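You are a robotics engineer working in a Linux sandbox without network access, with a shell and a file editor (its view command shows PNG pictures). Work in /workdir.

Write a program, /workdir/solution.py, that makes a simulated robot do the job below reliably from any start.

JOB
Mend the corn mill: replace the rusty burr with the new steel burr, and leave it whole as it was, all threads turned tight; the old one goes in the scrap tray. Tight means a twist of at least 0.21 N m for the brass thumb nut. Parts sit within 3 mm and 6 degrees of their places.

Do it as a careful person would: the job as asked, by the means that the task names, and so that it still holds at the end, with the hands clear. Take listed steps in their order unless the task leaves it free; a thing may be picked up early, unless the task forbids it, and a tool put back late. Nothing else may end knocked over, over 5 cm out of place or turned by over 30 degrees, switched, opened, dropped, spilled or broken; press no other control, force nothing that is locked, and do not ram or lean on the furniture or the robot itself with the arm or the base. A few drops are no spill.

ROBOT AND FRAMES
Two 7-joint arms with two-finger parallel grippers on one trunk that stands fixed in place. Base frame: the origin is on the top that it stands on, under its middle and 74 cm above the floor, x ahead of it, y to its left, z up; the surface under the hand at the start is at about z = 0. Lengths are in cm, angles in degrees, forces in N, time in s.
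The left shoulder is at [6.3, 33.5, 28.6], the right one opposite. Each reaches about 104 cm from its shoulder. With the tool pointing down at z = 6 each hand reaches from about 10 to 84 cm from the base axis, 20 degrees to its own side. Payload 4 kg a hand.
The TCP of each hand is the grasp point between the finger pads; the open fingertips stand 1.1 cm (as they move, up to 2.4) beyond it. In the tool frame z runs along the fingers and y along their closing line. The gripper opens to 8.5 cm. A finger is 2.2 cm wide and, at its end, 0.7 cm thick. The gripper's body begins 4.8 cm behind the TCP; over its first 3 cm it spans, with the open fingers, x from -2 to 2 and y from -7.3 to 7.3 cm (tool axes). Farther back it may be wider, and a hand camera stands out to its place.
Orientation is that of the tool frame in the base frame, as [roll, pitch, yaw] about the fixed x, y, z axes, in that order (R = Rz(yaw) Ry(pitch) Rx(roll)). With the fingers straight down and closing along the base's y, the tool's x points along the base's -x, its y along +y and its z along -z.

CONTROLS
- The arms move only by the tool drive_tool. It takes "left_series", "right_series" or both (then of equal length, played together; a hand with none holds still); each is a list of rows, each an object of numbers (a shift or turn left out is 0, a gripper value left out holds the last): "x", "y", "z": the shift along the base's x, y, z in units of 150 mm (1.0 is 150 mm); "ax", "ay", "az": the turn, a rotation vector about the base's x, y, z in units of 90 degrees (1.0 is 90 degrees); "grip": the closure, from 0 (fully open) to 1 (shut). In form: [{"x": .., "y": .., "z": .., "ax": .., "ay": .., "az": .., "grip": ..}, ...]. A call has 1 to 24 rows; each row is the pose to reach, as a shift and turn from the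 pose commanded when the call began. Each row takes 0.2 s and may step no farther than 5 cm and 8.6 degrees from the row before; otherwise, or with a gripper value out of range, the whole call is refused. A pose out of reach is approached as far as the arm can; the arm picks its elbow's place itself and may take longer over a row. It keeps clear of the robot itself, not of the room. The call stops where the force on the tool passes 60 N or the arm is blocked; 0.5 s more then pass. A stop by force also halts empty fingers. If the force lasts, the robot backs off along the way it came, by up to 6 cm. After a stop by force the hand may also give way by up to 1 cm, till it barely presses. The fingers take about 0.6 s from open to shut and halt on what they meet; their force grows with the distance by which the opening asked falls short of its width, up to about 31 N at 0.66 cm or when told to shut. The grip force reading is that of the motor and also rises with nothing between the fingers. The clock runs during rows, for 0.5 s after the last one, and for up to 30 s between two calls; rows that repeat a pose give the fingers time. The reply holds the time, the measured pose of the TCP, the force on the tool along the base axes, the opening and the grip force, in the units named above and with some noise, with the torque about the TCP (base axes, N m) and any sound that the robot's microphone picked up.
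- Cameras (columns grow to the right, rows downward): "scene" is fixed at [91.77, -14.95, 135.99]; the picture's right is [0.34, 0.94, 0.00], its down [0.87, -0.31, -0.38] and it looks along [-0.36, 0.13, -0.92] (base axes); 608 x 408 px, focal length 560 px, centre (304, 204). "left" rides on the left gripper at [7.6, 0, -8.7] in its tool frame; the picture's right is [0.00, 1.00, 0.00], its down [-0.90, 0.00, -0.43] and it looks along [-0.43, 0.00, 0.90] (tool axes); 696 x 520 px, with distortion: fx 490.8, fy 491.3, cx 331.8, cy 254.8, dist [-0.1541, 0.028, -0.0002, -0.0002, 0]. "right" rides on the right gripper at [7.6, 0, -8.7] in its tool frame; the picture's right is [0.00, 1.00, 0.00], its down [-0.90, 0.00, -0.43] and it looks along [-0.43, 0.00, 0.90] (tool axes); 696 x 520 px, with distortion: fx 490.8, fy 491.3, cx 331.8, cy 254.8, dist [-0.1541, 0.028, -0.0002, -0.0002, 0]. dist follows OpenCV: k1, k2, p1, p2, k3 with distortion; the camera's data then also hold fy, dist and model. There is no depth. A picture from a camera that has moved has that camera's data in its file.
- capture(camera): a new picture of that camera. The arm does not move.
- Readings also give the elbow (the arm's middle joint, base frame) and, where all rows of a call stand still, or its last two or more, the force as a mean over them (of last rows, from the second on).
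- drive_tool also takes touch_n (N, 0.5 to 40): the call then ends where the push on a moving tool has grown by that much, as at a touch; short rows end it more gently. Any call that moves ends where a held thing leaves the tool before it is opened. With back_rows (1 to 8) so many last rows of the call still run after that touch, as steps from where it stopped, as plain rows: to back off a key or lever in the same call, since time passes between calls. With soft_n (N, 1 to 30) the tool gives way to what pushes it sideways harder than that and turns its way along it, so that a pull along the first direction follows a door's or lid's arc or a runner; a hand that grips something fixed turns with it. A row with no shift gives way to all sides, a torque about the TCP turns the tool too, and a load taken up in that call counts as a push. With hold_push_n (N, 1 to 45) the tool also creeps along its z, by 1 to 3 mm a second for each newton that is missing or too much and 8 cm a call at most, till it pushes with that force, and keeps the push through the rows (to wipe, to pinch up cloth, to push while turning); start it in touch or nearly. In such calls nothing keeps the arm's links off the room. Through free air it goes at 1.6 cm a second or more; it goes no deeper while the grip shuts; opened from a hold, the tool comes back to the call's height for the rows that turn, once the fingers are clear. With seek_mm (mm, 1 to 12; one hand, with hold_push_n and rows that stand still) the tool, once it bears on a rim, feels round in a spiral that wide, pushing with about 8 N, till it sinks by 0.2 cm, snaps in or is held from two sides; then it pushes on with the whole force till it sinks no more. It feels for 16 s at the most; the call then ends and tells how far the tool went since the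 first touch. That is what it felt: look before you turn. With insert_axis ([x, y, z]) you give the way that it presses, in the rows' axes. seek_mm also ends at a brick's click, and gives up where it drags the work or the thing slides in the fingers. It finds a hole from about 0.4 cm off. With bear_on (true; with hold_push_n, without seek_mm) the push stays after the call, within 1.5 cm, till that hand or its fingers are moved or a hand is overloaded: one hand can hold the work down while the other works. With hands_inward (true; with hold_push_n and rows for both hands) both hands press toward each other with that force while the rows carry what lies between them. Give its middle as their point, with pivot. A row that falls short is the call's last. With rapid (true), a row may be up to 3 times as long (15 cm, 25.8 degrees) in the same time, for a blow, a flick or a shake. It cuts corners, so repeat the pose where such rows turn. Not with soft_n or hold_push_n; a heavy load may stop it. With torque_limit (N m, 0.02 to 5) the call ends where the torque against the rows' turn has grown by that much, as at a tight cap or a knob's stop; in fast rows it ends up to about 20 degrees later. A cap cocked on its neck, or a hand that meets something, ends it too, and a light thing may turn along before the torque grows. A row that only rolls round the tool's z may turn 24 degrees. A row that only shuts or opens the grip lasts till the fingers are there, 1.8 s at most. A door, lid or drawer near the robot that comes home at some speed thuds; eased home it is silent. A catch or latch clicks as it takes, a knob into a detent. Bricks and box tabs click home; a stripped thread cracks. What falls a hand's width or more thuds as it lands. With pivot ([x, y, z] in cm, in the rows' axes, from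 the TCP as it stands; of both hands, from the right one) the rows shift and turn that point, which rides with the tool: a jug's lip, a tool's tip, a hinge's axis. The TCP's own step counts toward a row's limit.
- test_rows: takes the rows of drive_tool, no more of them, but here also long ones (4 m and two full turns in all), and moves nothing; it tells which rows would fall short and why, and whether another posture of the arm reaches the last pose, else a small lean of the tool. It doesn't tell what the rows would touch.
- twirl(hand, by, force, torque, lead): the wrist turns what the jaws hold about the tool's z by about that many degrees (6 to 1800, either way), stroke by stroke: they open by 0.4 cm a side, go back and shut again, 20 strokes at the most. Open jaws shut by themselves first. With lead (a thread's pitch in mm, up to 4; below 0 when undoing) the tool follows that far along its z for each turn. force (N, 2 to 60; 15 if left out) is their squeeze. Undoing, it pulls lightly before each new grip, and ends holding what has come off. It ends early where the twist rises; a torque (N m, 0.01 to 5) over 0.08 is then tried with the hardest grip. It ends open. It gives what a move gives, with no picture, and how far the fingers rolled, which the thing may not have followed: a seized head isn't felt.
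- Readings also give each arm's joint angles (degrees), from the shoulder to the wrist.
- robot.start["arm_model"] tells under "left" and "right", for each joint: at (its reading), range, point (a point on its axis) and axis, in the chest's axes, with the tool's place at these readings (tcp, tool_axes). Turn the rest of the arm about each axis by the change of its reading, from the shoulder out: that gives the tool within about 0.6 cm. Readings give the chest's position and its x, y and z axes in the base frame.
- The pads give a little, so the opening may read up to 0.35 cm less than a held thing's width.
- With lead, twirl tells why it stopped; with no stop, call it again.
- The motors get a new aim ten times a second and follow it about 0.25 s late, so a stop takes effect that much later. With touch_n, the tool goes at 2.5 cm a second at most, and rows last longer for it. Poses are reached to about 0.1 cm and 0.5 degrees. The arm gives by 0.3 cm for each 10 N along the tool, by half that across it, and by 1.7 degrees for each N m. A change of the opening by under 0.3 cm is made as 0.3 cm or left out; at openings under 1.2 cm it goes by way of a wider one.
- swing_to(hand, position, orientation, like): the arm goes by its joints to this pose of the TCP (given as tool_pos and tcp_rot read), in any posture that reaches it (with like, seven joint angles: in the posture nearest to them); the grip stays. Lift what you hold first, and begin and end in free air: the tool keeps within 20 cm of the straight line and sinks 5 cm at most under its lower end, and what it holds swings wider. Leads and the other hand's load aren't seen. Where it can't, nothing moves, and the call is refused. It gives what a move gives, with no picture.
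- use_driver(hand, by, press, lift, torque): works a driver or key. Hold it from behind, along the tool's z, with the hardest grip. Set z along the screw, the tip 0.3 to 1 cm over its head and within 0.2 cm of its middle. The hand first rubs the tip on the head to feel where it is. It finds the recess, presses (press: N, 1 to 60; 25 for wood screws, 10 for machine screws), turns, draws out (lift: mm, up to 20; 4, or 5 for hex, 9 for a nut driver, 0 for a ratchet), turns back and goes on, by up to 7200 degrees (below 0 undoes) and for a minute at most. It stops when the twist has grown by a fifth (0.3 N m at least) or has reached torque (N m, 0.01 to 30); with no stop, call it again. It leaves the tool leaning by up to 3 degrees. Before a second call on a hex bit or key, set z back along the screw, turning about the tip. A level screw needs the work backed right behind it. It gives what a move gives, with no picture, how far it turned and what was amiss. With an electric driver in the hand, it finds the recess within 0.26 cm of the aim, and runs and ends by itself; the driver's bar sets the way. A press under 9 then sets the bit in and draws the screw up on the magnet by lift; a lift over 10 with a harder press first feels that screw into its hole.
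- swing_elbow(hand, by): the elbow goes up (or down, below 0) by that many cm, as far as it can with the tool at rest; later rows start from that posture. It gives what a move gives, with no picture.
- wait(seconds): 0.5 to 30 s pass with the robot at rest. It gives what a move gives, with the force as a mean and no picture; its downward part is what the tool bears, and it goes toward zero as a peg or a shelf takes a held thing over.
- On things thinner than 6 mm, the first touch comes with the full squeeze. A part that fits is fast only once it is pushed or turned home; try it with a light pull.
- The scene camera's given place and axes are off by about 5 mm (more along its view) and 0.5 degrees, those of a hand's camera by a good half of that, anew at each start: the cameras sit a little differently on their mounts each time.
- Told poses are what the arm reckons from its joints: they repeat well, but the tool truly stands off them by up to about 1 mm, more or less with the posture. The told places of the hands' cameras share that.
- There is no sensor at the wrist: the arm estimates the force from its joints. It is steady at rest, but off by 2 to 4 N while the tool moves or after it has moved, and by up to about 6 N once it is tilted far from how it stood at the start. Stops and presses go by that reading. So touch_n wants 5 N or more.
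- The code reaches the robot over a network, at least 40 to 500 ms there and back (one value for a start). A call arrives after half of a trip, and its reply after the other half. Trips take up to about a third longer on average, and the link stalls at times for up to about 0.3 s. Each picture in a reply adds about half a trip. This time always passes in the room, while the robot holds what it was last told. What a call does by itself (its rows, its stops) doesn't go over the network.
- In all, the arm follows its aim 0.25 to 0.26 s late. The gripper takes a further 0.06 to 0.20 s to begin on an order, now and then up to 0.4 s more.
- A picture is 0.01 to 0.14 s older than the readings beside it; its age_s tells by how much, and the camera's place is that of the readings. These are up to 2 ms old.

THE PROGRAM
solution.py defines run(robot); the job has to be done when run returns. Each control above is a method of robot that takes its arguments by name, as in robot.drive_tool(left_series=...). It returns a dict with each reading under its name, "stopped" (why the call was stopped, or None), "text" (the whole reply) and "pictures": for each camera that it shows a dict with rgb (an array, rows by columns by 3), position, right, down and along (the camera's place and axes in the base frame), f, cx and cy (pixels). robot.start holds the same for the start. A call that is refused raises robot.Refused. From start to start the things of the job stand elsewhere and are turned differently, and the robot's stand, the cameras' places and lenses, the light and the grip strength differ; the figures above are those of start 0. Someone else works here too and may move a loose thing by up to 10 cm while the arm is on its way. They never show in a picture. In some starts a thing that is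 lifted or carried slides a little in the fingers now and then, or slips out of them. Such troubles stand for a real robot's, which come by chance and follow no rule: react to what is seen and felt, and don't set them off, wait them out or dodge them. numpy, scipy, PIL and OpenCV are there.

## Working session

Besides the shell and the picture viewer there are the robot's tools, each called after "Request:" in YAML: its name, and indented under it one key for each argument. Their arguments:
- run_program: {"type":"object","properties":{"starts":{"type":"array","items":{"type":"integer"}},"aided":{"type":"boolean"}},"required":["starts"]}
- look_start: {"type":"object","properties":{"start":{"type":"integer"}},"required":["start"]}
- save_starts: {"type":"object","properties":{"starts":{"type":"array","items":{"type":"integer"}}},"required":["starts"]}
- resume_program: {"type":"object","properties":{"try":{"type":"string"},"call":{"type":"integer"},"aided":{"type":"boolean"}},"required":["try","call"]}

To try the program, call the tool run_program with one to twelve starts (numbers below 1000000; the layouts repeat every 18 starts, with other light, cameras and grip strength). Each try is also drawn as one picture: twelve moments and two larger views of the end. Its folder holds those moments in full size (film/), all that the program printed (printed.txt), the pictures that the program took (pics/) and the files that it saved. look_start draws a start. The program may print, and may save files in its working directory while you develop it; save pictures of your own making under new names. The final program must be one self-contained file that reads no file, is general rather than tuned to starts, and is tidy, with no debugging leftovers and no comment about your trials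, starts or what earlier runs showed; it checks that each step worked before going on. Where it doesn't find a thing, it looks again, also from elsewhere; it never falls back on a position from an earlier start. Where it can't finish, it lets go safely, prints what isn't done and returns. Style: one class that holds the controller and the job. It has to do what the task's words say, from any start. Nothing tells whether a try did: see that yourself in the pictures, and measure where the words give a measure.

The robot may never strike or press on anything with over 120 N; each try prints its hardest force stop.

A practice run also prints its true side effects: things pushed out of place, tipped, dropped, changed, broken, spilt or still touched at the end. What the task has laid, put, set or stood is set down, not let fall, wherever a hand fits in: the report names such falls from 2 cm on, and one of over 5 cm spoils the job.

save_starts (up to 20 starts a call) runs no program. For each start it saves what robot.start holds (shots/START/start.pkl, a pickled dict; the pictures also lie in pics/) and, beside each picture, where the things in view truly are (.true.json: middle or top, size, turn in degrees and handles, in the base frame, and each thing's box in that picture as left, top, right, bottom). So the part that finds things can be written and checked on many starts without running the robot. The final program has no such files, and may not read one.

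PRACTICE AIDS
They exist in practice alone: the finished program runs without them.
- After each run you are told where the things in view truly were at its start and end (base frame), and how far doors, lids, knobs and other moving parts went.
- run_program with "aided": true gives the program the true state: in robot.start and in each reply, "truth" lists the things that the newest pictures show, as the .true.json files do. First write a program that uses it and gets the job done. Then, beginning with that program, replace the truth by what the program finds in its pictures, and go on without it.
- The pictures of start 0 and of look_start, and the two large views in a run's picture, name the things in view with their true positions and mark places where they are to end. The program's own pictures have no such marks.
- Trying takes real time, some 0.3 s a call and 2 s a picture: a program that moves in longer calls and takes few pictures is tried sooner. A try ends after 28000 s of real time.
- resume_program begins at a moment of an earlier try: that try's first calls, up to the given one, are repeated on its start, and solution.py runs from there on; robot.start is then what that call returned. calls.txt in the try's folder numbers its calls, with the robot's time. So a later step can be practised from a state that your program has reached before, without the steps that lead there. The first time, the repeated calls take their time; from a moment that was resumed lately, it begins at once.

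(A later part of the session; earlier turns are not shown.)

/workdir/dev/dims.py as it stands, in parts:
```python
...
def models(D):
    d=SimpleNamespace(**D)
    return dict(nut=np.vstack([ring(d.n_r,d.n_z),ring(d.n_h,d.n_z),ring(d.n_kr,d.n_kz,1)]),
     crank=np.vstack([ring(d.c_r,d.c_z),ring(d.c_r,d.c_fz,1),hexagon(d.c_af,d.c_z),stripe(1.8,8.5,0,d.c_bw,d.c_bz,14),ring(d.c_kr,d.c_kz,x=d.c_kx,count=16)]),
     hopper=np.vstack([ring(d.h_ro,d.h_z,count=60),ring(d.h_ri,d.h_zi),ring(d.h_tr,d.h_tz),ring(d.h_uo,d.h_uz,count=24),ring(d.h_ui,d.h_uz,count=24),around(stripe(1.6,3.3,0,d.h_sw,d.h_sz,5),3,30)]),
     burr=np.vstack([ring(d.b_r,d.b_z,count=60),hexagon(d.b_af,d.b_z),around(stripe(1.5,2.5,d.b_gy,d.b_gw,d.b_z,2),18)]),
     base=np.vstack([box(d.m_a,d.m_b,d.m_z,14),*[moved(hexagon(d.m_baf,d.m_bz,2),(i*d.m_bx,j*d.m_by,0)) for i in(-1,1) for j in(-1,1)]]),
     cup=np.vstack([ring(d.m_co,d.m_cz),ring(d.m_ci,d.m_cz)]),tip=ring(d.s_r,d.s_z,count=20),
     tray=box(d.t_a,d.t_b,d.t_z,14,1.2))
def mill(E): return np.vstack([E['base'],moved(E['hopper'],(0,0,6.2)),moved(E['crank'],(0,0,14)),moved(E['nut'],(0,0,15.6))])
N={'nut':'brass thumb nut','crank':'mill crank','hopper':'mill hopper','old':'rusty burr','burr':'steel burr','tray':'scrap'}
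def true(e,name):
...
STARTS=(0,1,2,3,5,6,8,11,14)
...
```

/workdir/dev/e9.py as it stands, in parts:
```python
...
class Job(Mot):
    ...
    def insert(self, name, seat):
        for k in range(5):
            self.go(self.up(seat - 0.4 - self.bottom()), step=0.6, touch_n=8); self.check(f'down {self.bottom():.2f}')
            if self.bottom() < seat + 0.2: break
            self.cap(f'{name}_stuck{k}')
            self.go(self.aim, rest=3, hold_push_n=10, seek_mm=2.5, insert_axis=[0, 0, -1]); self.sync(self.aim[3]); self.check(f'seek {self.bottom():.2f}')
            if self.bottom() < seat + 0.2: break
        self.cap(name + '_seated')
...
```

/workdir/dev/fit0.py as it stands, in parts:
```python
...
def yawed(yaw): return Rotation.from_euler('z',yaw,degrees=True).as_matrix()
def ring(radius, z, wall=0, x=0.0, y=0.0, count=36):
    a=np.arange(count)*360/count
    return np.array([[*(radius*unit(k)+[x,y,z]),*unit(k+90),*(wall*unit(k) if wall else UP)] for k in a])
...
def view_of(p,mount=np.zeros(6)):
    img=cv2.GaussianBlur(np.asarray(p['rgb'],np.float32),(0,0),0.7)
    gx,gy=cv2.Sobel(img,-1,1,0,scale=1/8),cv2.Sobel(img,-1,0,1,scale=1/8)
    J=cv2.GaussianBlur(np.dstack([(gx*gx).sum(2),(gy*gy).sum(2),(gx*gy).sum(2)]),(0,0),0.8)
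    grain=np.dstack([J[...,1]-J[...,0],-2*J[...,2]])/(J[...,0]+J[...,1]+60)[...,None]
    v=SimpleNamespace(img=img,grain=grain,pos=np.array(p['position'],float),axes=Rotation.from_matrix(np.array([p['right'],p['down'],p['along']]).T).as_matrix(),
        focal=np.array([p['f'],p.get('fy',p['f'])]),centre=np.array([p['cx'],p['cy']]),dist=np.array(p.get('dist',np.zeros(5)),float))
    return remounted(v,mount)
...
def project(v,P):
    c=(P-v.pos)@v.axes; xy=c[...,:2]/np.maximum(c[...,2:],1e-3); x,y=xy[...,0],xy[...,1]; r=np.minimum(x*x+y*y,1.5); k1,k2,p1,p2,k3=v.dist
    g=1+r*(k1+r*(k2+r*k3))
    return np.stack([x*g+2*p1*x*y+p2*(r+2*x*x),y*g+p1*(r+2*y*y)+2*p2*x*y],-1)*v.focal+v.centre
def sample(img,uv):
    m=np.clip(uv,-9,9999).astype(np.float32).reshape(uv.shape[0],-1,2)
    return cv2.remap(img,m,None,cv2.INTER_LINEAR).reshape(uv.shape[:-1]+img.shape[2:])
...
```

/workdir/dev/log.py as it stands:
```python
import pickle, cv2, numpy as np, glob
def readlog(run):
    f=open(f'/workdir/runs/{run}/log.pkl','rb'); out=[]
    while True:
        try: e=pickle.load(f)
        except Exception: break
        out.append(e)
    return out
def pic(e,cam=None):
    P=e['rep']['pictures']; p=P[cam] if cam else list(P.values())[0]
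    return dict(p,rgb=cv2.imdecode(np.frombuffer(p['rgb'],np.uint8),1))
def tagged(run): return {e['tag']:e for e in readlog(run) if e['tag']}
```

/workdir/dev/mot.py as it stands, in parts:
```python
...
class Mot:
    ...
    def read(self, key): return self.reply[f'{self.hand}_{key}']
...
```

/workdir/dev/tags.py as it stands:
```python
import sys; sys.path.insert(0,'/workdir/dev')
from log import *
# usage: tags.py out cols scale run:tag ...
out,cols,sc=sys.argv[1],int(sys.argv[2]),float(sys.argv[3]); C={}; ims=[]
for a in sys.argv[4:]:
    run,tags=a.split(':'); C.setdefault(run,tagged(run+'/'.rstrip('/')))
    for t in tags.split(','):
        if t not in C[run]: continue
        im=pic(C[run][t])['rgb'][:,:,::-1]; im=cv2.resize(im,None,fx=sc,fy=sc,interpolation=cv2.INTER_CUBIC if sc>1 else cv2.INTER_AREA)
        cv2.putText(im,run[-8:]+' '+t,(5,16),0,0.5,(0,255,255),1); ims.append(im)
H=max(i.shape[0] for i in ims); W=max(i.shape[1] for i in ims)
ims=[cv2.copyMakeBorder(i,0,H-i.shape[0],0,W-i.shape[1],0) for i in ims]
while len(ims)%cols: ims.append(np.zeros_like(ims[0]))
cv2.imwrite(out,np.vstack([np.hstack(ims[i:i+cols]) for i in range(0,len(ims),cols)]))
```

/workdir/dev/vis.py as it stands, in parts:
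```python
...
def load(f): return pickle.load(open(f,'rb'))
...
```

View /workdir/view/a.png

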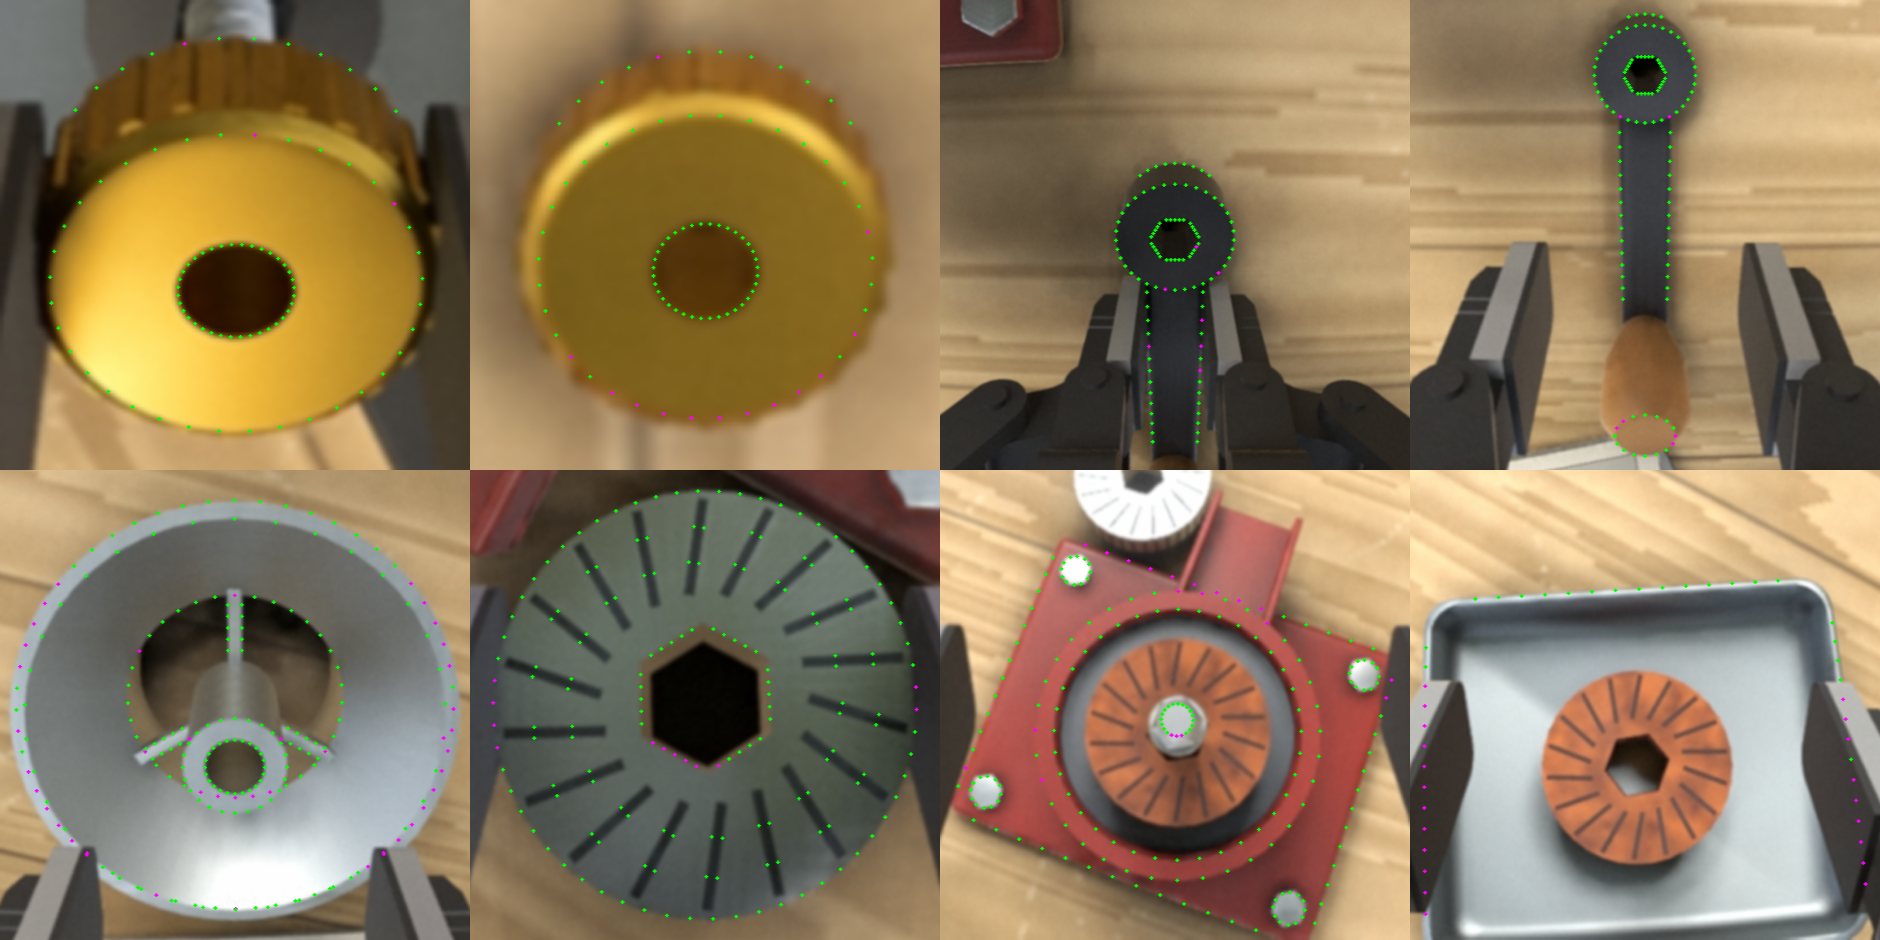

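```bash
cd /workdir && python3 - <<'E'
import re
s=open('dev/dims.py').read()
s=s.replace("ring(d.h_ro,d.h_z,count=60),ring(d.h_ri,d.h_zi),","ring(d.h_ro,d.h_zi,count=30),ring(d.h_ro,d.h_z,1,count=30),ring(d.h_ri,d.h_zi),")
open('dev/dims.py','w').write(s)
E
python3 dev/dims2.py | sed -n 9,19p
cat > /tmp/col.py <<'E'
import sys; sys.path.insert(0,'/workdir/dev')
from dims import *
import json
import matplotlib; 
E
cat > /tmp/col.py <<'E'
import sys; sys.path.insert(0,'/workdir/dev')
from dims import *
import json
cal=pickle.load(open('/workdir/dev/cal2.pkl','rb')); S={}
def add(c,v,pts,p,yaw,ref):
    uv=project(v,np.array(pts,float)@yawed(yaw).T+p); h,w=v.img.shape[:2]; ok=(uv>3).all(1)&(uv<[w-4,h-4]).all(1)
    if w>650: ok&=(uv[:,1]<300)|((abs(uv[:,0]-332)<55)&(uv[:,1]<440))
    if ok.any():
        x=sample(v.img,uv[ok][None])[0]+4; S.setdefault(c,[]).extend(np.c_[np.log(x[:,0]/x[:,1]),np.log(x[:,1]/x[:,2]),x.max(1),np.log(x.max(1)/ref.max())])
def C(r,z,n=8): return ring(r,z,count=n)[:,:3]
def woodref(v):
    x=v.img[::6,::6].reshape(-1,3)+4; a=np.log(x[:,0]/x[:,1]); b=np.log(x[:,1]/x[:,2]); m=(a>0.05)&(a<0.4)&(b>0.25)&(b<0.7)&(x.max(1)>80); return np.median(x[m],0) if m.sum()>50 else np.array([200,160,110.])
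for s in STARTS:
    T=tagged(f'009_start{s}'); M=cal[s][1]; yaw=cal[s][2]
    for t,e in T.items():
        if 'scene' in t: continue
        v=view_of(pic(e),cal[s][0]); ref=woodref(v); S.setdefault('woodref',[]).append([np.log(ref[0]/ref[1]),np.log(ref[1]/ref[2]),ref.max(),0])
        if t in('survey','old_pre','burr_look','burr_fetch_grip','burr_hover') and true(e,'burr'): add('steel',v,C(1.12,2.2),*true(e,'burr')[:2],ref)
        if t in('old_pre','old_lifted','old_tray_left'): add('rust',v,C(1.15,2.2),*true(e,'old')[:2],ref)
        if t in('survey','cal0','cal1','nut_look','nut_park_left','nut_hover','end'): add('brass',v,C(0.9,1.8),*true(e,'nut')[:2],ref)
        if t in('survey','hopper_look','hopper_pre'): add('hopper',v,C(4.8,4.7),*true(e,'hopper')[:2],ref)
        if t in('survey','cal0','crank_look','crank_park_left'): add('iron',v,[(x,0,0.8) for x in(2,3,4,5,6)],*true(e,'crank')[:2],ref)
        if t in('survey','crank_look'): add('knob',v,[(10,0,5.2),(10,0,4)],*true(e,'crank')[:2],ref)
        if t in('survey',): add('tray',v,C(3,0.4),*true(e,'tray')[:2],ref); add('floor',v,[(u,-30,0) for u in range(0,30,3)],M,yaw,ref); add('wood',v,[(u,w,0) for u in(19,21) for w in (12,15,18)],M,yaw,ref)
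        if t in('old_pre',): add('red',v,[(x,y,.8) for x in(-6.8,6.8) for y in(-2,0,2)],M,yaw,ref)
        if t in('nut_look',): add('woodn',v,C(3,0),*true(e,'nut')[:2],ref)
for s in range(18):
    st=pickle.load(open(f'/workdir/shots/{s}/start.pkl','rb')); v=view_of(st['pictures']['scene']); ref=woodref(v); e=dict(rep=dict(truth=json.load(open(f'/workdir/shots/{s}/pics/000_scene.true.json'))['things']))
    S.setdefault('S woodref',[]).append([np.log(ref[0]/ref[1]),np.log(ref[1]/ref[2]),ref.max(),0])
    M,yaw,_=true(e,'hopper'); add('S hopper',v,C(4.8,4.7),M,yaw,ref); M[2]=0; add('S red',v,[(x,-4.7,.8) for x in(-4,4)],M,yaw,ref); add('S brass',v,[(0,0,17)],M,yaw,ref); add('S floor',v,[(u,-30,0) for u in range(0,30,3)],M,yaw,ref)
    if true(e,'tray'): add('S tray',v,C(3,.4),*true(e,'tray')[:2],ref)
    L=[t for t in e['rep']['truth'] if t['name']=='leaflet']
    if L: add('S paper',v,[(x,-9.65+z*0.51,z) for x in(-20,-7,7,20) for z in(2,12,24)],np.array(L[0]['centre'])*[1,1,0],L[0]['yaw'],ref)
for k,x in S.items():
    q=np.percentile(np.array(x),[2,10,50,90,98],axis=0); print(f'{k:10s}',len(x),'a',np.round(q[:,0],2),'b',np.round(q[:,1],2),'V',q[:,2].astype(int),'rel',np.round(q[:,3],1))
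E
python3 /tmp/col.py
```

```text
2 {'mill': 0.59, 'nut': 0.88, 'crank': 0.74, 'hopper': 0.75, 'burr': 0.77, 'old': 0.91, 'open': 0.68, 'tray': 0.66}
{'n_r': 1.35, 'n_h': 0.42, 'n_z': 1.8, 'n_kr': 1.48, 'n_kz': 0.69, 'c_r': 1.4, 'c_z': 1.6, 'c_af': 1.06, 'c_bw': 1.54, 'c_bz': 0.73, 'c_kr': 0.91, 'c_kz': 5.24, 'c_kx': 10.0, 'c_fz': 0.0, 'h_ro': 6.19, 'h_ri': 5.78, 'h_z': 5.28, 'h_zi': 5.85, 'h_tr': 3.33, 'h_tz': 3.05, 'h_uo': 1.3, 'h_ui': 0.74, 'h_uz': 7.7, 'h_sw': 0.4, 'h_sz': 3.42, 'b_r': 2.8, 'b_af': 1.68, 'b_gy': 0.4, 'b_gw': 0.14, 'b_z': 2.2, 'm_a': 14.94, 'm_b': 11.96, 'm_z': 0.68, 'm_bx': 6.2, 'm_by': 4.7, 'm_baf': 1.17, 'm_bz': 1.36, 'm_co': 4.59, 'm_ci': 3.98, 'm_cz': 6.9, 't_a': 12.84, 't_b': 10.97, 't_z': 2.33, 's_r': 0.3, 's_z': 17.4}
[[-0.06 -0.04 -0.1  -0.3  -0.04 -0.11]
 [-0.22  0.18  0.35  0.16 -0.02 -0.15]
 [ 0.1   0.06  0.18  0.01  0.01  0.07]
 [-0.07  0.08  0.22 -0.02 -0.08 -0.11]
 [ 0.16 -0.1   0.33  0.02  0.14  0.11]
 [-0.21 -0.05  0.09 -0.09 -0.06 -0.19]
 [-0.07 -0.21  0.19 -0.2  -0.12 -0.01]
 [-0.01 -0.02  0.29  0.03  0.28 -0.19]
 [ 0.12  0.06 -0.01  0.13 -0.    0.17]]
woodref    371 a [0.12 0.13 0.18 0.21 0.22] b [0.28 0.29 0.33 0.39 0.4 ] V [141 155 183 211 235] rel [0. 0. 0. 0. 0.]
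steel      286 a [-0.17 -0.12 -0.04  0.01  0.02] b [-0.02  0.    0.06  0.14  0.21] V [ 74  85 126 244 258] rel [-0.8 -0.7 -0.4  0.2  0.3]
brass      408 a [-0.06 -0.    0.21  0.26  0.27] b [0.01 0.29 1.12 1.23 1.28] V [ 86  97 125 255 258] rel [-0.7 -0.6 -0.4  0.3  0.4]
hopper     195 a [-0.13 -0.08 -0.01  0.04  0.08] b [-0.09 -0.04  0.02  0.08  0.13] V [ 66  84 118 180 225] rel [-1.1 -0.8 -0.4 -0.   0.2]
iron       170 a [-0.09 -0.05  0.01  0.04  0.05] b [-0.09 -0.07 -0.02  0.04  0.08] V [44 51 67 90 98] rel [-1.3 -1.2 -1.  -0.7 -0.6]
knob       22 a [0.23 0.27 0.29 0.34 0.37] b [0.39 0.4  0.44 0.51 0.52] V [101 105 190 221 231] rel [-0.5 -0.4  0.   0.   0. ]
tray       72 a [-0.13 -0.09 -0.04 -0.01  0.  ] b [-0.05 -0.05  0.    0.05  0.06] V [128 135 160 218 244] rel [-0.3 -0.3 -0.2  0.1  0.1]
floor      62 a [0.05 0.05 0.09 0.14 0.15] b [0.08 0.09 0.13 0.21 0.21] V [103 118 152 181 187] rel [-0.5 -0.4 -0.2 -0.2 -0.2]
wood       54 a [-0.03  0.1   0.18  0.22  0.23] b [0.03 0.2  0.33 0.4  0.42] V [115 138 176 204 214] rel [-0.4 -0.2 -0.1 -0.   0. ]
rust       214 a [0.36 0.43 0.5  0.54 0.57] b [0.18 0.25 0.34 0.42 0.45] V [ 75  92 129 163 194] rel [-0.9 -0.7 -0.4 -0.2 -0.1]
woodn      40 a [0.09 0.11 0.17 0.2  0.22] b [0.24 0.27 0.31 0.37 0.39] V [132 160 184 211 220] rel [-0.4 -0.2 -0.   0.1  0.1]
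S woodref  18 a [0.14 0.15 0.17 0.19 0.19] b [0.29 0.3  0.34 0.36 0.37] V [136 153 171 191 194] rel [0. 0. 0. 0. 0.]
S hopper   144 a [-0.06 -0.05 -0.01  0.14  0.24] b [-0.05 -0.02  0.03  0.09  0.22] V [ 58  64  94 146 186] rel [-1.1 -0.9 -0.6 -0.2 -0. ]
S red      36 a [0.01 0.39 0.74 0.85 1.02] b [-0.03  0.02  0.09  0.13  0.18] V [ 80  87 114 136 150] rel [-0.7 -0.5 -0.4 -0.3 -0.2]
S brass    18 a [0.08 0.11 0.17 0.24 0.25] b [0.47 0.5  0.85 1.1  1.16] V [ 76  81 104 186 212] rel [-0.8 -0.6 -0.5 -0.   0.1]
S floor    178 a [-0.04  0.01  0.1   0.14  0.18] b [-0.02  0.04  0.14  0.21  0.23] V [ 90  98 124 160 244] rel [-0.6 -0.5 -0.3 -0.1  0.4]
S tray     144 a [-0.11 -0.09 -0.07 -0.03 -0.02] b [-0.08 -0.04 -0.01  0.03  0.04] V [110 121 140 165 179] rel [-0.4 -0.4 -0.2 -0.   0. ]
S paper    159 a [-0.02  0.01  0.04  0.08  0.16] b [0.01 0.06 0.09 0.17 0.26] V [ 47 114 174 215 226] rel [-1.2 -0.4  0.   0.1  0.2]
```

```bash
cd /workdir
tail -12 runs/009_start3/printed.txt | cut -c1-330; tail -5 runs/009_start3/calls.txt; python3 - <<'E'
import sys; sys.path.insert(0,'/workdir/dev')
from log import *
L=readlog('009_start3'); e=L[-1]; print(e['name'],len(e['args']['right_series']),e['args']['right_series'][:5]); print(e['rep']['text'][:1500]); print([t for t in e['rep'].get('truth',[]) if 'hopper' in t['name']])
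E
```

```text
      TRUE steel burr [42.4, -2.8, 7.3] yaw -75.0 tilt 0 [6.2, 8.4]
released   t215.6 [42.64, -3.14, 16.23, 126.6, 42.1, -0.1] F[-1.5, -3.0, 1.1] Mz-0.28 w6.72 g0.0 J[-21, 71, -82, 90, 31, 65, 72]  
      TRUE steel burr [42.4, -2.8, 7.3] yaw -76.0 tilt 0 [6.2, 8.4]
   az hopper 120 rel 82 cost 0.41 gap 7.5
look       t218.8 [29.59, -15.59, 14.77, 120.1, -0.3, -0.2] F[-2.3, -0.6, -0.5] Mz-0.09 w5.0 g0.0 J[-18, 32, -76, 126, 41, 53, 37]  
      TRUE mill hopper [29.8, -15.5, 3.8] yaw 37.0 tilt 0 [0.0, 7.7]
at hopper  t222.1 [29.75, -15.54, 7.78, 120.1, -0.0, -0.1] F[-2.3, -0.7, -0.8] Mz0.05 w4.0 g0.1 J[-7, 39, -61, 131, 55, 42, 26]  
      TRUE mill hopper [29.8, -15.5, 3.8] yaw 37.0 tilt 0 [0.0, 7.7]
gripped    t223.3 [29.76, -15.54, 7.8, 120.0, -0.0, -0.2] F[-3.1, -1.4, -0.4] Mz0.02 w2.57 g40.2 J[-7, 38, -61, 131, 55, 42, 26]  
      TRUE mill hopper [29.7, -15.6, 3.8] yaw 37.0 tilt 0 [0.0, 7.7]
travel failed t225.3 [33.17, -12.18, 14.83, 90.0, -0.0, 0.1] F[-0.9, -1.2, -1.6] Mz-0.03 w0.0 g30.0 J[-8, 32, -63, 118, 36, 52, 14] stopped in row 4 (right hand): the held thing left the tool; the comma 
FAILED travel
118 220.5 s drive_tool
119 222.1 s drive_tool
120 223.3 s drive_tool
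121 223.6 s capture
122 225.3 s drive_tool
drive_tool 14 [{'x': 0.060176038731961985, 'y': 0.05997503868861749, 'z': 0.12454493422785871, 'ax': 0.0, 'ay': 0.0, 'az': -0.08888888888888889}, {'x': 0.12035207746392397, 'y': 0.11995007737723509, 'z': 0.24908986845571737, 'ax': 0.0, 'ay': 0.0, 'az': -0.17777777777777778}, {'x': 0.18052811619588618, 'y': 0.17992511606585257, 'z': 0.3736348026835762, 'ax': 0.0, 'ay': 0.0, 'az': -0.26666666666666666}, {'x': 0.2407041549278482, 'y': 0.23990015475447019, 'z': 0.49817973691143497, 'ax': 0.0, 'ay': 0.0, 'az': -0.35555555555555557}, {'x': 0.30088019365981017, 'y': 0.29987519344308766, 'z': 0.6227246711392936, 'ax': 0.0, 'ay': 0.0, 'az': -0.4444444444444444}]
t: 225.3
left_tool_pos: [36.09, 45.49, 51.66]
left_tcp_rot: [-179.9, 0.0, 180.0]
left_force: [-0.2, -1.9, 1.6]
left_moment: [0.35, -0.02, 0.15]
left_gripper_width: 8.52
left_grasp_force: 0.1
left_joint angles: [-76.2, 22.4, -93.0, 61.0, 25.4, 117.7, 175.5]
left_elbow: [8.49, 48.29, 67.71]
right_tool_pos: [33.17, -12.18, 14.83]
right_tcp_rot: [-179.9, 0.0, 90.0]
right_force: [-0.9, -1.2, -1.6]
right_moment: [0.35, -0.05, -0.03]
right_gripper_width: 0.0
right_grasp_force: 30.0
right_joint angles: [-7.5, 31.9, -62.9, 117.7, 36.2, 52.5, 14.5]
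right_elbow: [27.4, -36.69, 64.6]
right joints allow a turn about the tool's z of: [310.0, -200.0]
chest position: [0.0, 0.01, 28.58]
chest axes: [[1.0, 0.0, 0.0], [0.0, 1.0, 0.0], [0.0, 0.0, 1.0]]
stopped in row 4 (right hand): the held thing left the tool; the commanded pose is now the measured one
[{'name': 'mill hopper', 'centre': [30.8, -14.5, 3.8], 'size': [12.4, 12.4, 7.6], 'yaw': 31.0, 'tilt': 0, 'foot_top_z': [0.0, 7.7]}]
```

```bash
cd /workdir && cat > src/a_vision.py <<'E'
"""Mend the corn mill: take it apart, change the burr, and build it up again.

Lengths are in cm and angles in degrees. A part's origin is the middle of its bore at its underside.
A tool pose is [x, y, z, azimuth, lean, roll]: the azimuth is the bearing of the camera's side of the
hand, and a lean tips the fingers toward that bearing.
"""
from types import SimpleNamespace

import cv2
import numpy as np
from scipy.spatial.transform import Rotation

UP = np.array([0.0, 0.0, 1.0])
WOOD, STEEL, IRON, BRASS, RED, RUST, PAPER, HIDDEN = (1 << k for k in range(8))


# ---------------------------------------------------------------- geometry

def unit(azimuth):
    return np.array([np.cos(np.radians(azimuth)), np.sin(np.radians(azimuth)), 0.0])


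def bearing(v):
    return np.degrees(np.arctan2(v[1], v[0]))


def wrap(angle, period=360.0):
    return (angle + period / 2) % period - period / 2


def turn(vector):
    return Rotation.from_rotvec(vector, degrees=True).as_matrix()


def placing(p, yaw=0.0):
    """An upright thing's place."""
    return SimpleNamespace(p=np.array(p, float), R=turn(yaw * UP), yaw=yaw, tilt=0.0)


def spread_out(points, at):
    """Points of a thing in the base frame; further columns are kept."""
    points = np.array(points, float)
    points[:, :3] = points[:, :3] @ at.R.T + at.p
    return points


# ---------------------------------------------------------------- what the things look like
# An edge sample is [point, tangent, side it is seen from]; a patch is [point, colours, wanted or not].

def ring(radius, z, count=30, x=0.0, under_wall=False):
    return np.array([[*(radius * unit(a) + [x, 0, z]), *unit(a + 90), *(unit(a) if under_wall else UP)]
                     for a in np.arange(count) * 360 / count])


def line(a, b, count):
    a, b = np.array(a, float), np.array(b, float)
    return np.array([[*(a + (b - a) * (k + 0.5) / count), *((b - a) / np.linalg.norm(b - a)), *UP]
                     for k in range(count)])


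def repeated(edges, times, first=0.0):
    return np.vstack([(edges.reshape(-1, 3) @ turn((first + k * 360 / times) * UP).T).reshape(-1, 9)
                      for k in range(times)])


def shifted(samples, x=0.0, y=0.0, z=0.0):
    return samples + np.pad([x, y, z], (0, samples.shape[1] - 3))


def hexagon(flats, z, count):
    return repeated(line((flats / 2, -flats / 4.2, z), (flats / 2, flats / 4.2, z), count), 6)


def stripe(start, end, width, z, count, y=0.0):
    return np.vstack([line((start, y + s, z), (end, y + s, z), count) for s in (-width / 2, width / 2)])


def oblong(x, y, z, corner):
    return repeated(np.vstack([line((x, corner - y, z), (x, y - corner, z), 12),
                               line((corner - x, y, z), (x - corner, y, z), 12)]), 2)


def patches(samples, colours, wanted=True):
    return np.array([[*s[:3], colours, wanted] for s in samples])


def shape(edges, colours, size, period):
    return SimpleNamespace(edges=np.vstack(edges), patches=np.vstack(colours), size=size, period=period)


def burr_shape(colour, face):
    return shape([ring(2.8, 2.2, 48), hexagon(1.68, 2.2, 6), repeated(stripe(1.5, 2.5, 0.14, 2.2, 2, 0.4), 18)],
                 [patches(ring(1.15, 2.2, 8), face), patches(ring(2.3, 2.2, 12), face),
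                  patches(ring(3.9, 0.0, 12), colour, False)], 2.8, 60)


NUT_EDGES = [ring(1.35, 1.8), ring(0.42, 1.8), ring(1.49, 0.7, under_wall=True)]
ARM_EDGES = [stripe(1.8, 8.5, 1.54, 0.73, 14), ring(0.91, 5.24, 14, x=10)]
FUNNEL_EDGES = [ring(6.19, 5.85), ring(6.19, 5.28, under_wall=True), ring(5.78, 5.85), ring(3.33, 3.05),
                repeated(stripe(1.6, 3.3, 0.4, 3.42, 5), 3, 30)]
PLATE_EDGES = [oblong(7.47, 5.98, 0.68, 0.6)] + [shifted(hexagon(1.17, 1.36, 1), x, y)
                                                  for x in (-6.2, 6.2) for y in (-4.7, 4.7)]
LEAFLET_LEAN = np.array([0.0, 13.5, 26.5])
SHAPES = {
    'nut': shape(NUT_EDGES, [patches(ring(0.9, 1.8, 8), BRASS), patches(ring(1.3, 1.5, 8), BRASS),
                             patches(ring(2.5, 0.6, 10), BRASS, False)], 1.5, 0),
    'crank': shape([ring(1.4, 1.6), ring(1.4, 0.0, under_wall=True), hexagon(1.06, 1.6, 5), *ARM_EDGES],
                   [patches(ring(1.0, 1.6, 8), IRON), patches(stripe(2, 8, 0.8, 0.7, 5), IRON),
                    patches(stripe(2.5, 8, 3.2, 0.7, 4), IRON, False),
                    patches(ring(0.6, 4.5, 4, x=10), WOOD | RUST)], 6.0, 360),
    'hopper': shape([*FUNNEL_EDGES, ring(1.3, 7.7, 24), ring(0.74, 7.7, 24)],
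                    [patches(ring(4.4, 4.3, 12), STEEL), patches(ring(5.6, 5.6, 16), STEEL),
                     patches(ring(7.2, 5.5, 16), STEEL, False)], 4.0, 120),
    'steel burr': burr_shape(STEEL, STEEL | IRON),
    'rusty burr': burr_shape(RUST, RUST),
    'tray': shape([oblong(6.43, 5.48, 2.35, 1.2)],
                  [patches(oblong(5.3, 4.3, 1.0, 0)[::2], STEEL | RUST), patches(ring(2.5, 0.4, 6), STEEL | RUST),
                   patches(oblong(7.6, 6.6, 1.5, 0)[::2], STEEL, False)], 6.0, 180),
    'bare mill': shape([*PLATE_EDGES, ring(4.59, 6.9), ring(3.98, 6.9), ring(0.3, 17.4, 16)],
                       [patches(ring(4.3, 6.9, 12), RED), patches(stripe(-7, 7, 7, 0.8, 2), RED)], 6.0, 180),
    'mill': shape([*PLATE_EDGES, shifted(np.vstack(FUNNEL_EDGES), z=6.2), shifted(np.vstack(ARM_EDGES), z=14),
                   shifted(np.vstack(NUT_EDGES), z=15.6)],
                  [patches(ring(5.2, 11.3, 16), STEEL), patches(ring(0.9, 17.4, 6), BRASS),
                   patches(stripe(2.5, 8.5, 0.6, 14.7, 4), IRON), patches(oblong(6.8, 5.3, 0.8, 1.5)[::4], RED),
                   patches(oblong(9.5, 8, 0, 0)[::6], RED, False)], 6.0, 360),
    'leaflet': shape([line((-21, 0, 0), (21, 0, 0), 24), line((-21, 13.5, 26.5), (21, 13.5, 26.5), 12)]
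                     + [line((x, 0, 0), (x, 13.5, 26.5), 16) for x in (-21, 21)],
                     [patches(line((-21, 0, 0), (21, 0, 0), 10)[:, :3] + k * LEAFLET_LEAN, colours, wanted)
                      for k, colours, wanted in ((0.03, PAPER, True), (0.3, WOOD, False), (0.55, PAPER, True),
                                                 (0.95, PAPER, True))]
                     + [patches(line((x, 0, 0), (x, 13.5, 26.5), 6), PAPER, abs(x) < 21) for x in (-23, -20, 20, 23)]
                     + [patches(line((-21, -1.5, 0), (21, -1.5, 0), 12), WOOD)], 15.0, 360),
}


# ---------------------------------------------------------------- pictures

def colour_labels(image):
    """Colour flags for each pixel, with the colour cast taken out by the table's wood."""
    logs = np.log(image + 4)
    redness, yellowness, light = logs[..., 0] - logs[..., 1], logs[..., 1] - logs[..., 2], image.max(axis=2)
    woody = (abs(redness - 0.18) < 0.11) & (abs(yellowness - 0.36) < 0.13) & (light > 90)
    if woody.mean() > 0.05:
        redness, yellowness = redness + 0.17 - np.median(redness[woody]), yellowness + 0.33 - np.median(yellowness[woody])
    glare = image[..., :2].min(axis=2) > 240
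    wood = (abs(redness - 0.19) < 0.12) & (abs(yellowness - 0.37) < 0.15) & (light > 55)
    return (WOOD * wood
            + STEEL * ((redness < 0.08) & (redness + yellowness < 0.17) & (light > 55))
            + IRON * ((redness < 0.12) & (yellowness < 0.16) & (light < 110))
            + BRASS * ((yellowness > 0.6) | glare & (redness < 0.06))
            + RED * ((redness > 0.36) & (yellowness < 0.2))
            + RUST * ((redness > 0.3) & (abs(yellowness - 0.38) < 0.22))
            + PAPER * ((abs(redness - 0.03) < 0.08) & (abs(yellowness - 0.1) < 0.11) & (light > 95))).astype(np.uint8)


def view_of(picture):
    """A picture with its camera, its colour flags and its grain (the edges' direction, as a doubled angle)."""
    image = cv2.GaussianBlur(np.asarray(picture['rgb'], np.float32), (0, 0), 0.7)
    gx, gy = (cv2.Sobel(image, -1, k, 1 - k, scale=1 / 8) for k in (1, 0))
    xx, yy, xy = (cv2.GaussianBlur((a * b).sum(axis=2), (0, 0), 0.8) for a, b in ((gx, gx), (gy, gy), (gx, gy)))
    labels = colour_labels(image)
    bare = cv2.erode(labels & WOOD, np.ones((5, 5), np.uint8))
    axes = np.array([picture['right'], picture['down'], picture['along']]).T
    return SimpleNamespace(
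        image=image, labels=labels, grain=np.dstack([yy - xx, -2 * xy]) * ((1 - bare) / (xx + yy + 60))[..., None],
        p=np.array(picture['position'], float), R=Rotation.from_matrix(axes).as_matrix(),
        focal=np.array([picture['f'], picture.get('fy', picture['f'])]), centre=np.array([picture['cx'], picture['cy']]),
        dist=np.array(picture.get('dist', np.zeros(5)), float))


def remounted(view, change):
    """The view with its camera shifted and turned in its own axes."""
    return SimpleNamespace(**dict(vars(view), p=view.p + view.R @ change[:3], R=view.R @ turn(change[3:])))


def project(view, points):
    c = (points - view.p) @ view.R
    x, y = (c[..., k] / np.maximum(c[..., 2], 1e-3) for k in (0, 1))
    r = np.minimum(x * x + y * y, 1.5)
    k1, k2, p1, p2, k3 = view.dist
    g = 1 + r * (k1 + r * (k2 + r * k3))
    return np.stack([x * g + 2 * p1 * x * y + p2 * (r + 2 * x * x),
                     y * g + p1 * (r + 2 * y * y) + 2 * p2 * x * y], axis=-1) * view.focal + view.centre


def hide_fingers(view, hand, opening):
    """Flag the pixels that the hand's own fingers cover."""
    y, tip = opening / 2, 2.35 - 1.2 * (opening / 8.5) ** 2.5
    for side in (-1, 1):
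        for solid in ([(y, tip), (y + 0.9, tip), (y + 1.7, tip - 1.9), (y, tip - 3.8), (y + 1.7, tip - 3.8)],
                      [(y + 0.1, tip - 3.2), (y + 2.4, tip - 3.2), (7.3, -5.0), (y * 0.8, -5.5)]):
            corners = spread_out([(x, side * a, b) for a, b in solid for x in (-1.1, 1.2)], hand)
            hull = cv2.convexHull(np.round(project(view, corners)).astype(np.int32))
            cv2.fillConvexPoly(view.labels, hull, HIDDEN)


def labels_at(view, uv):
    height, width = view.labels.shape
    u, v = np.round(uv[..., 0]).astype(int), np.round(uv[..., 1]).astype(int)
    inside = (u > 1) & (u < width - 2) & (v > 1) & (v < height - 2)
    return np.where(inside, view.labels[v * inside, u * inside], HIDDEN)


def read_at(layer, uv):
    return cv2.remap(layer, np.clip(uv, -9, 9999).astype(np.float32), None, cv2.INTER_LINEAR)


def edges_in(view, edges, p, R):
    """Pixels, directions and visibility of a thing's edge samples, for one place or a stack of places."""
    points, tangents, sides = (edges[:, k:k + 3] @ np.swapaxes(R, -1, -2) for k in (0, 3, 6))
    points = points + p[..., None, :]
    uv = project(view, points)
    along = project(view, points + 0.02 * tangents) - uv
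    sight = view.p - points
    seen = ((sight * sides).sum(axis=-1) > 0.15 * np.linalg.norm(sight, axis=-1)) & (labels_at(view, uv) != HIDDEN)
    return uv, along / (np.linalg.norm(along, axis=-1, keepdims=True) + 1e-12), seen


def along_grain(grain, along):
    return grain[..., 0] * (along[..., 0] ** 2 - along[..., 1] ** 2) + grain[..., 1] * 2 * along[..., 0] * along[..., 1]


def colour_score(views, thing, p, R):
    """How well the colours agree at a stack of places; both the thing and its surroundings have to."""
    points = thing.patches[:, :3] @ np.swapaxes(R, -1, -2) + p[:, None]
    labels = np.array([labels_at(view, project(view, points)) for view in views])
    seen, wanted = labels != HIDDEN, thing.patches[:, 4] > 0
    agree = (((labels & thing.patches[:, 3].astype(int)) > 0) == wanted) & seen
    score = agree[..., wanted].sum(axis=(0, 2)) / np.maximum(seen[..., wanted].sum(axis=(0, 2)), 0.5 * wanted.sum())
    return score * (1 - (seen & ~agree)[..., ~wanted].sum(axis=(0, 2)) / (seen[..., ~wanted].sum(axis=(0, 2)) + 4))


def edge_score(views, thing, p, R, blur):
    """How well the edges agree at a stack of places, with the pictures' edges smeared by blur cm."""
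    total, count = 0.0, 0
    for view in views:
        pixels = max(0.5, blur * view.focal[0] / np.linalg.norm(p[0] - view.p))
        uv, along, seen = edges_in(view, thing.edges, p, R)
        grain = read_at(cv2.GaussianBlur(view.grain, (0, 0), pixels), uv)
        total += (along_grain(grain, along) * seen).sum(axis=1) * (1 + pixels / 3)
        count += seen.sum(axis=1)
    return total / np.maximum(count, 0.4 * len(thing.edges))


def nearest_edges(view, edges, p, R, reach):
    """For each edge sample the picture's nearest edge within reach pixels: place, normal, weight, visibility."""
    uv, along, seen = edges_in(view, edges, p, R)
    normal = along[:, ::-1] * [1, -1]
    steps = np.arange(-reach - 1, reach + 1.01, 0.5)
    across = uv[:, None] + steps[:, None] * normal[:, None]
    profile = sum(read_at(view.image, across + k * along[:, None]) for k in (-1.5, 0, 1.5)) / 3
    slope = np.linalg.norm(profile[:, 2:] - profile[:, :-2], axis=2)
    before, here, after, steps = slope[:, :-2], slope[:, 1:-1], slope[:, 2:], steps[2:-2]
    grain = read_at(view.grain, across[:, 2:-2])
    parallel = along_grain(grain, along[:, None]) > 0.8 * np.linalg.norm(grain, axis=2)
    weight = ((here >= before) & (here > after) & parallel) * here ** 2 / (here ** 2 + 25)
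    best = np.arange(len(uv)), np.argmax(weight * np.exp(-(steps / reach) ** 2), axis=1)
    fraction = np.clip(0.25 * (before - after)[best] / np.minimum((before - 2 * here + after)[best], -1e-6), -0.3, 0.3)
    return uv + (steps[best[1]] + fraction)[:, None] * normal, normal, weight[best] * seen, seen


def refine(views, thing, guess, doubt, mount_doubt=(0,) * 6, reaches=(4, 3, 2, 2)):
    """Fit a thing's place (and the camera's mount) to the pictures' edges; a doubt of 0 fixes that freedom."""
    doubt = np.array([*doubt, *mount_doubt], float)
    free, x = np.flatnonzero(doubt), np.zeros(12)

    def state(x):
        return [remounted(view, x[6:]) for view in views], guess.p + x[:3], turn(x[3:6]) @ guess.R

    def misses(x):
        cameras, p, R = state(x)
        points = thing.edges[:, :3] @ R.T + p
        return np.concatenate([((project(c, points) - m[0]) * m[1]).sum(axis=1) for c, m in zip(cameras, matches)])

    for reach in reaches:
        cameras, p, R = state(x)
        matches = [nearest_edges(camera, thing.edges, p, R, reach) for camera in cameras]
        weight, seen = (np.concatenate([m[k] for m in matches]) for k in (2, 3))
        miss, step = misses(x), np.zeros(len(free))
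        slope = np.array([misses(x + 0.01 * doubt[k] * np.eye(12)[k]) - miss for k in free]).T * 100
        for _ in range(4):
            trust = 0.3 * weight / (1 + ((miss + slope @ step) / (0.3 * reach)) ** 2) ** 2
            step = -np.linalg.solve(slope.T @ (trust[:, None] * slope) + np.eye(len(free)),
                                    slope.T @ (trust * miss) + x[free] / doubt[free])
        x[free] += step * doubt[free]
    cameras, p, R = state(x)
    return SimpleNamespace(p=p, R=R, yaw=bearing(R[:, 0]), tilt=np.degrees(np.arccos(min(R[2, 2], 1))), mount=x[6:],
                           edges=(weight * (abs(misses(x)) < 1.2)).sum() / max(seen.sum(), 0.4 * len(thing.edges)),
                           colours=colour_score(cameras, thing, p[None], R[None])[0])


def search(views, thing, guess, radius, yaw=180.0, rise=0.0, tilt=0.0):
    """The best place of a thing within these bounds of a guess: by colour first, then by ever sharper edges."""
    random = np.random.default_rng(0)
    bounds = np.array([radius, radius, rise, tilt, tilt, min(yaw, thing.period / 2)])
    scale = np.array([1, 1, 1] + [57.3 / thing.size] * 3)
    step = min(radius / 2, max(0.6, thing.size / 7))
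    count = int(np.clip(np.prod(np.maximum(1.2 * bounds / scale / step, 1)), 400, 60000))
    x = random.uniform(-1, 1, (count, 6)) * bounds * (np.arange(count) > 0)[:, None]
    if count > 400:
        x = x[np.argsort(-colour_score(views, thing, guess.p + x[:, :3], turn(x[:, 3:]) @ guess.R))[:400]]
    x = x[:, None]
    for keep in (48, 24, 12, 6, 3, 2, 1, 1):
        p, R = guess.p + x.reshape(-1, 6)[:, :3], turn(x.reshape(-1, 6)[:, 3:]) @ guess.R
        score = (colour_score(views, thing, p, R) + edge_score(views, thing, p, R, 0.6 * step)).reshape(len(x), -1)
        order = np.argsort(-score.max(axis=1))[:keep]
        parents = x[order, score.argmax(axis=1)[order]]
        x = parents[:, None] + random.normal(size=(keep, min(400 // keep, 150), 6)) * np.minimum(step * scale, bounds / 2)
        x[:, ::4] = parents[:, None]
        x[:, 4::4, 5] = random.uniform(-1, 1, x[:, 4::4, 5].shape) * bounds[5]
        x, step = np.clip(x, -bounds, bounds), 0.62 * step
    best = SimpleNamespace(p=guess.p + parents[0, :3], R=turn(parents[0, 3:]) @ guess.R)
    return refine(views, thing, best, np.minimum(bounds, [0.5, 0.5, 0.3, 3, 3, 5]))
E
cat > dev/vt.py <<'E'
import sys,pickle,json,time; sys.path.insert(0,'/workdir/dev'); sys.path.insert(0,'/workdir/src')
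from a_vision import *
from log import *
N={'nut':'brass thumb nut','crank':'mill crank','hopper':'mill hopper','rusty burr':'rusty burr','steel burr':'steel burr','tray':'scrap','leaflet':'leaflet','mill':'mill hopper'}
def true(truth,name):
    T={t['name']:t for t in truth}
    if N[name] not in T: return None
    t=T[N[name]]; yaw=t['yaw']
    if name=='tray': return placing(np.array(t['top'])*[1,1,0],yaw)
    c=np.array(t['centre'],float)
    if name=='leaflet': return placing(c*[1,1,0]-9.65*unit(yaw+90),yaw)
    if name=='mill': return placing(c*[1,1,0],yaw)
    if name=='crank':
        s=np.radians(t['tilt']); c=c-(4.9*np.cos(s)+2.7*np.sin(s))*unit(yaw)-[0,0,2.7*np.cos(s)-4.9*np.sin(s)]
    else: c[2]-={'nut':0.9,'hopper':3.85}.get(name,1.1)
    if abs(c[2])<0.12: c[2]=0
    a=placing(c,yaw); a.tilt=t['tilt']; return a
def views(run,mount=np.zeros(6),hand='right'):
    out={}; last=None
    for e in readlog(run):
        r=e['rep']
        if 't' in r: last=r
        if e['tag'] and r.get('pictures'): out[e['tag']]=(e,last)
    def get(t):
        e,l=out[t]; v=view_of(pic(e)); v.truth=e['rep'].get('truth')
        if 'scene' in e['rep']['pictures']: return v
        v.hand=SimpleNamespace(p=np.array(l[hand+'_tool_pos']),R=Rotation.from_euler('xyz',l[hand+'_tcp_rot'],degrees=True).as_matrix()); v.w=l[hand+'_gripper_width']
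        v=remounted(v,mount); hide_fingers(v,v.hand,v.w); return v
    return out,get
COL={WOOD:(200,160,110),PAPER:(255,255,255),STEEL:(120,160,255),IRON:(50,50,50),RUST:(200,90,0),RED:(255,0,0),BRASS:(255,255,0)}
def paint(v):
    o=np.zeros(v.image.shape,np.uint8); o[:]=(0,120,0)
    for k,c in COL.items(): o[(v.labels&k)>0]=c
    h=v.labels==HIDDEN; o[h]=np.clip(v.image[h]*1.5+[40,0,60],0,255); return o
def overlay(v,fits,im=None):
    im=v.image.astype(np.uint8) if im is None else im
    for name,f in fits:
        uv,_,seen=edges_in(v,SHAPES[name].edges,f.p,f.R)
        for a in uv[seen]: cv2.circle(im,tuple(map(int,a*8)),9,(0,255,0),-1,cv2.LINE_AA,3)
    return im
def sheet(ims,cols,sc=1,f='/workdir/view/a.png'):
    ims=[cv2.resize(i,None,fx=sc,fy=sc,interpolation=cv2.INTER_AREA if sc<1 else cv2.INTER_CUBIC) for i in ims]
    H=max(i.shape[0] for i in ims); W=max(i.shape[1] for i in ims); ims=[cv2.copyMakeBorder(i,0,H-i.shape[0],0,W-i.shape[1],0) for i in ims]
    while len(ims)%cols: ims.append(np.zeros_like(ims[0]))
    cv2.imwrite(f,np.vstack([np.hstack(ims[i:i+cols]) for i in range(0,len(ims),cols)])[:,:,::-1])
def err(f,t,name): return np.r_[f.p-t.p,wrap(f.yaw-t.yaw,SHAPES[name].period) if SHAPES[name].period else 0]
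E
cat > /tmp/t1.py <<'E'
import sys; sys.path.insert(0,'/workdir/dev')
from vt import *
cal=pickle.load(open('/workdir/dev/cal2.pkl','rb')); ims=[]
for s,tags in((2,'survey nut_hover2 crank_hover2 burr_look'),(11,'survey nut_look hopper_hover2 burr_hover'),(5,'cal1 crank_look old_tray_over old_pre')):
    o,get=views(f'009_start{s}',cal[s][0])
    ims+=[paint(get(t)) for t in tags.split()]
sheet(ims,4,0.68)
E
python3 /tmp/t1.py
```

```text
Traceback (most recent call last):
  File "/tmp/t1.py", line 6, in <module>
    ims+=[paint(get(t)) for t in tags.split()]
                ~~~^^^
  File "/workdir/dev/vt.py", line 25, in get
    e,l=out[t]; v=view_of(pic(e)); v.truth=e['rep'].get('truth')
        ~~~^^^
KeyError: 'nut_look'
```

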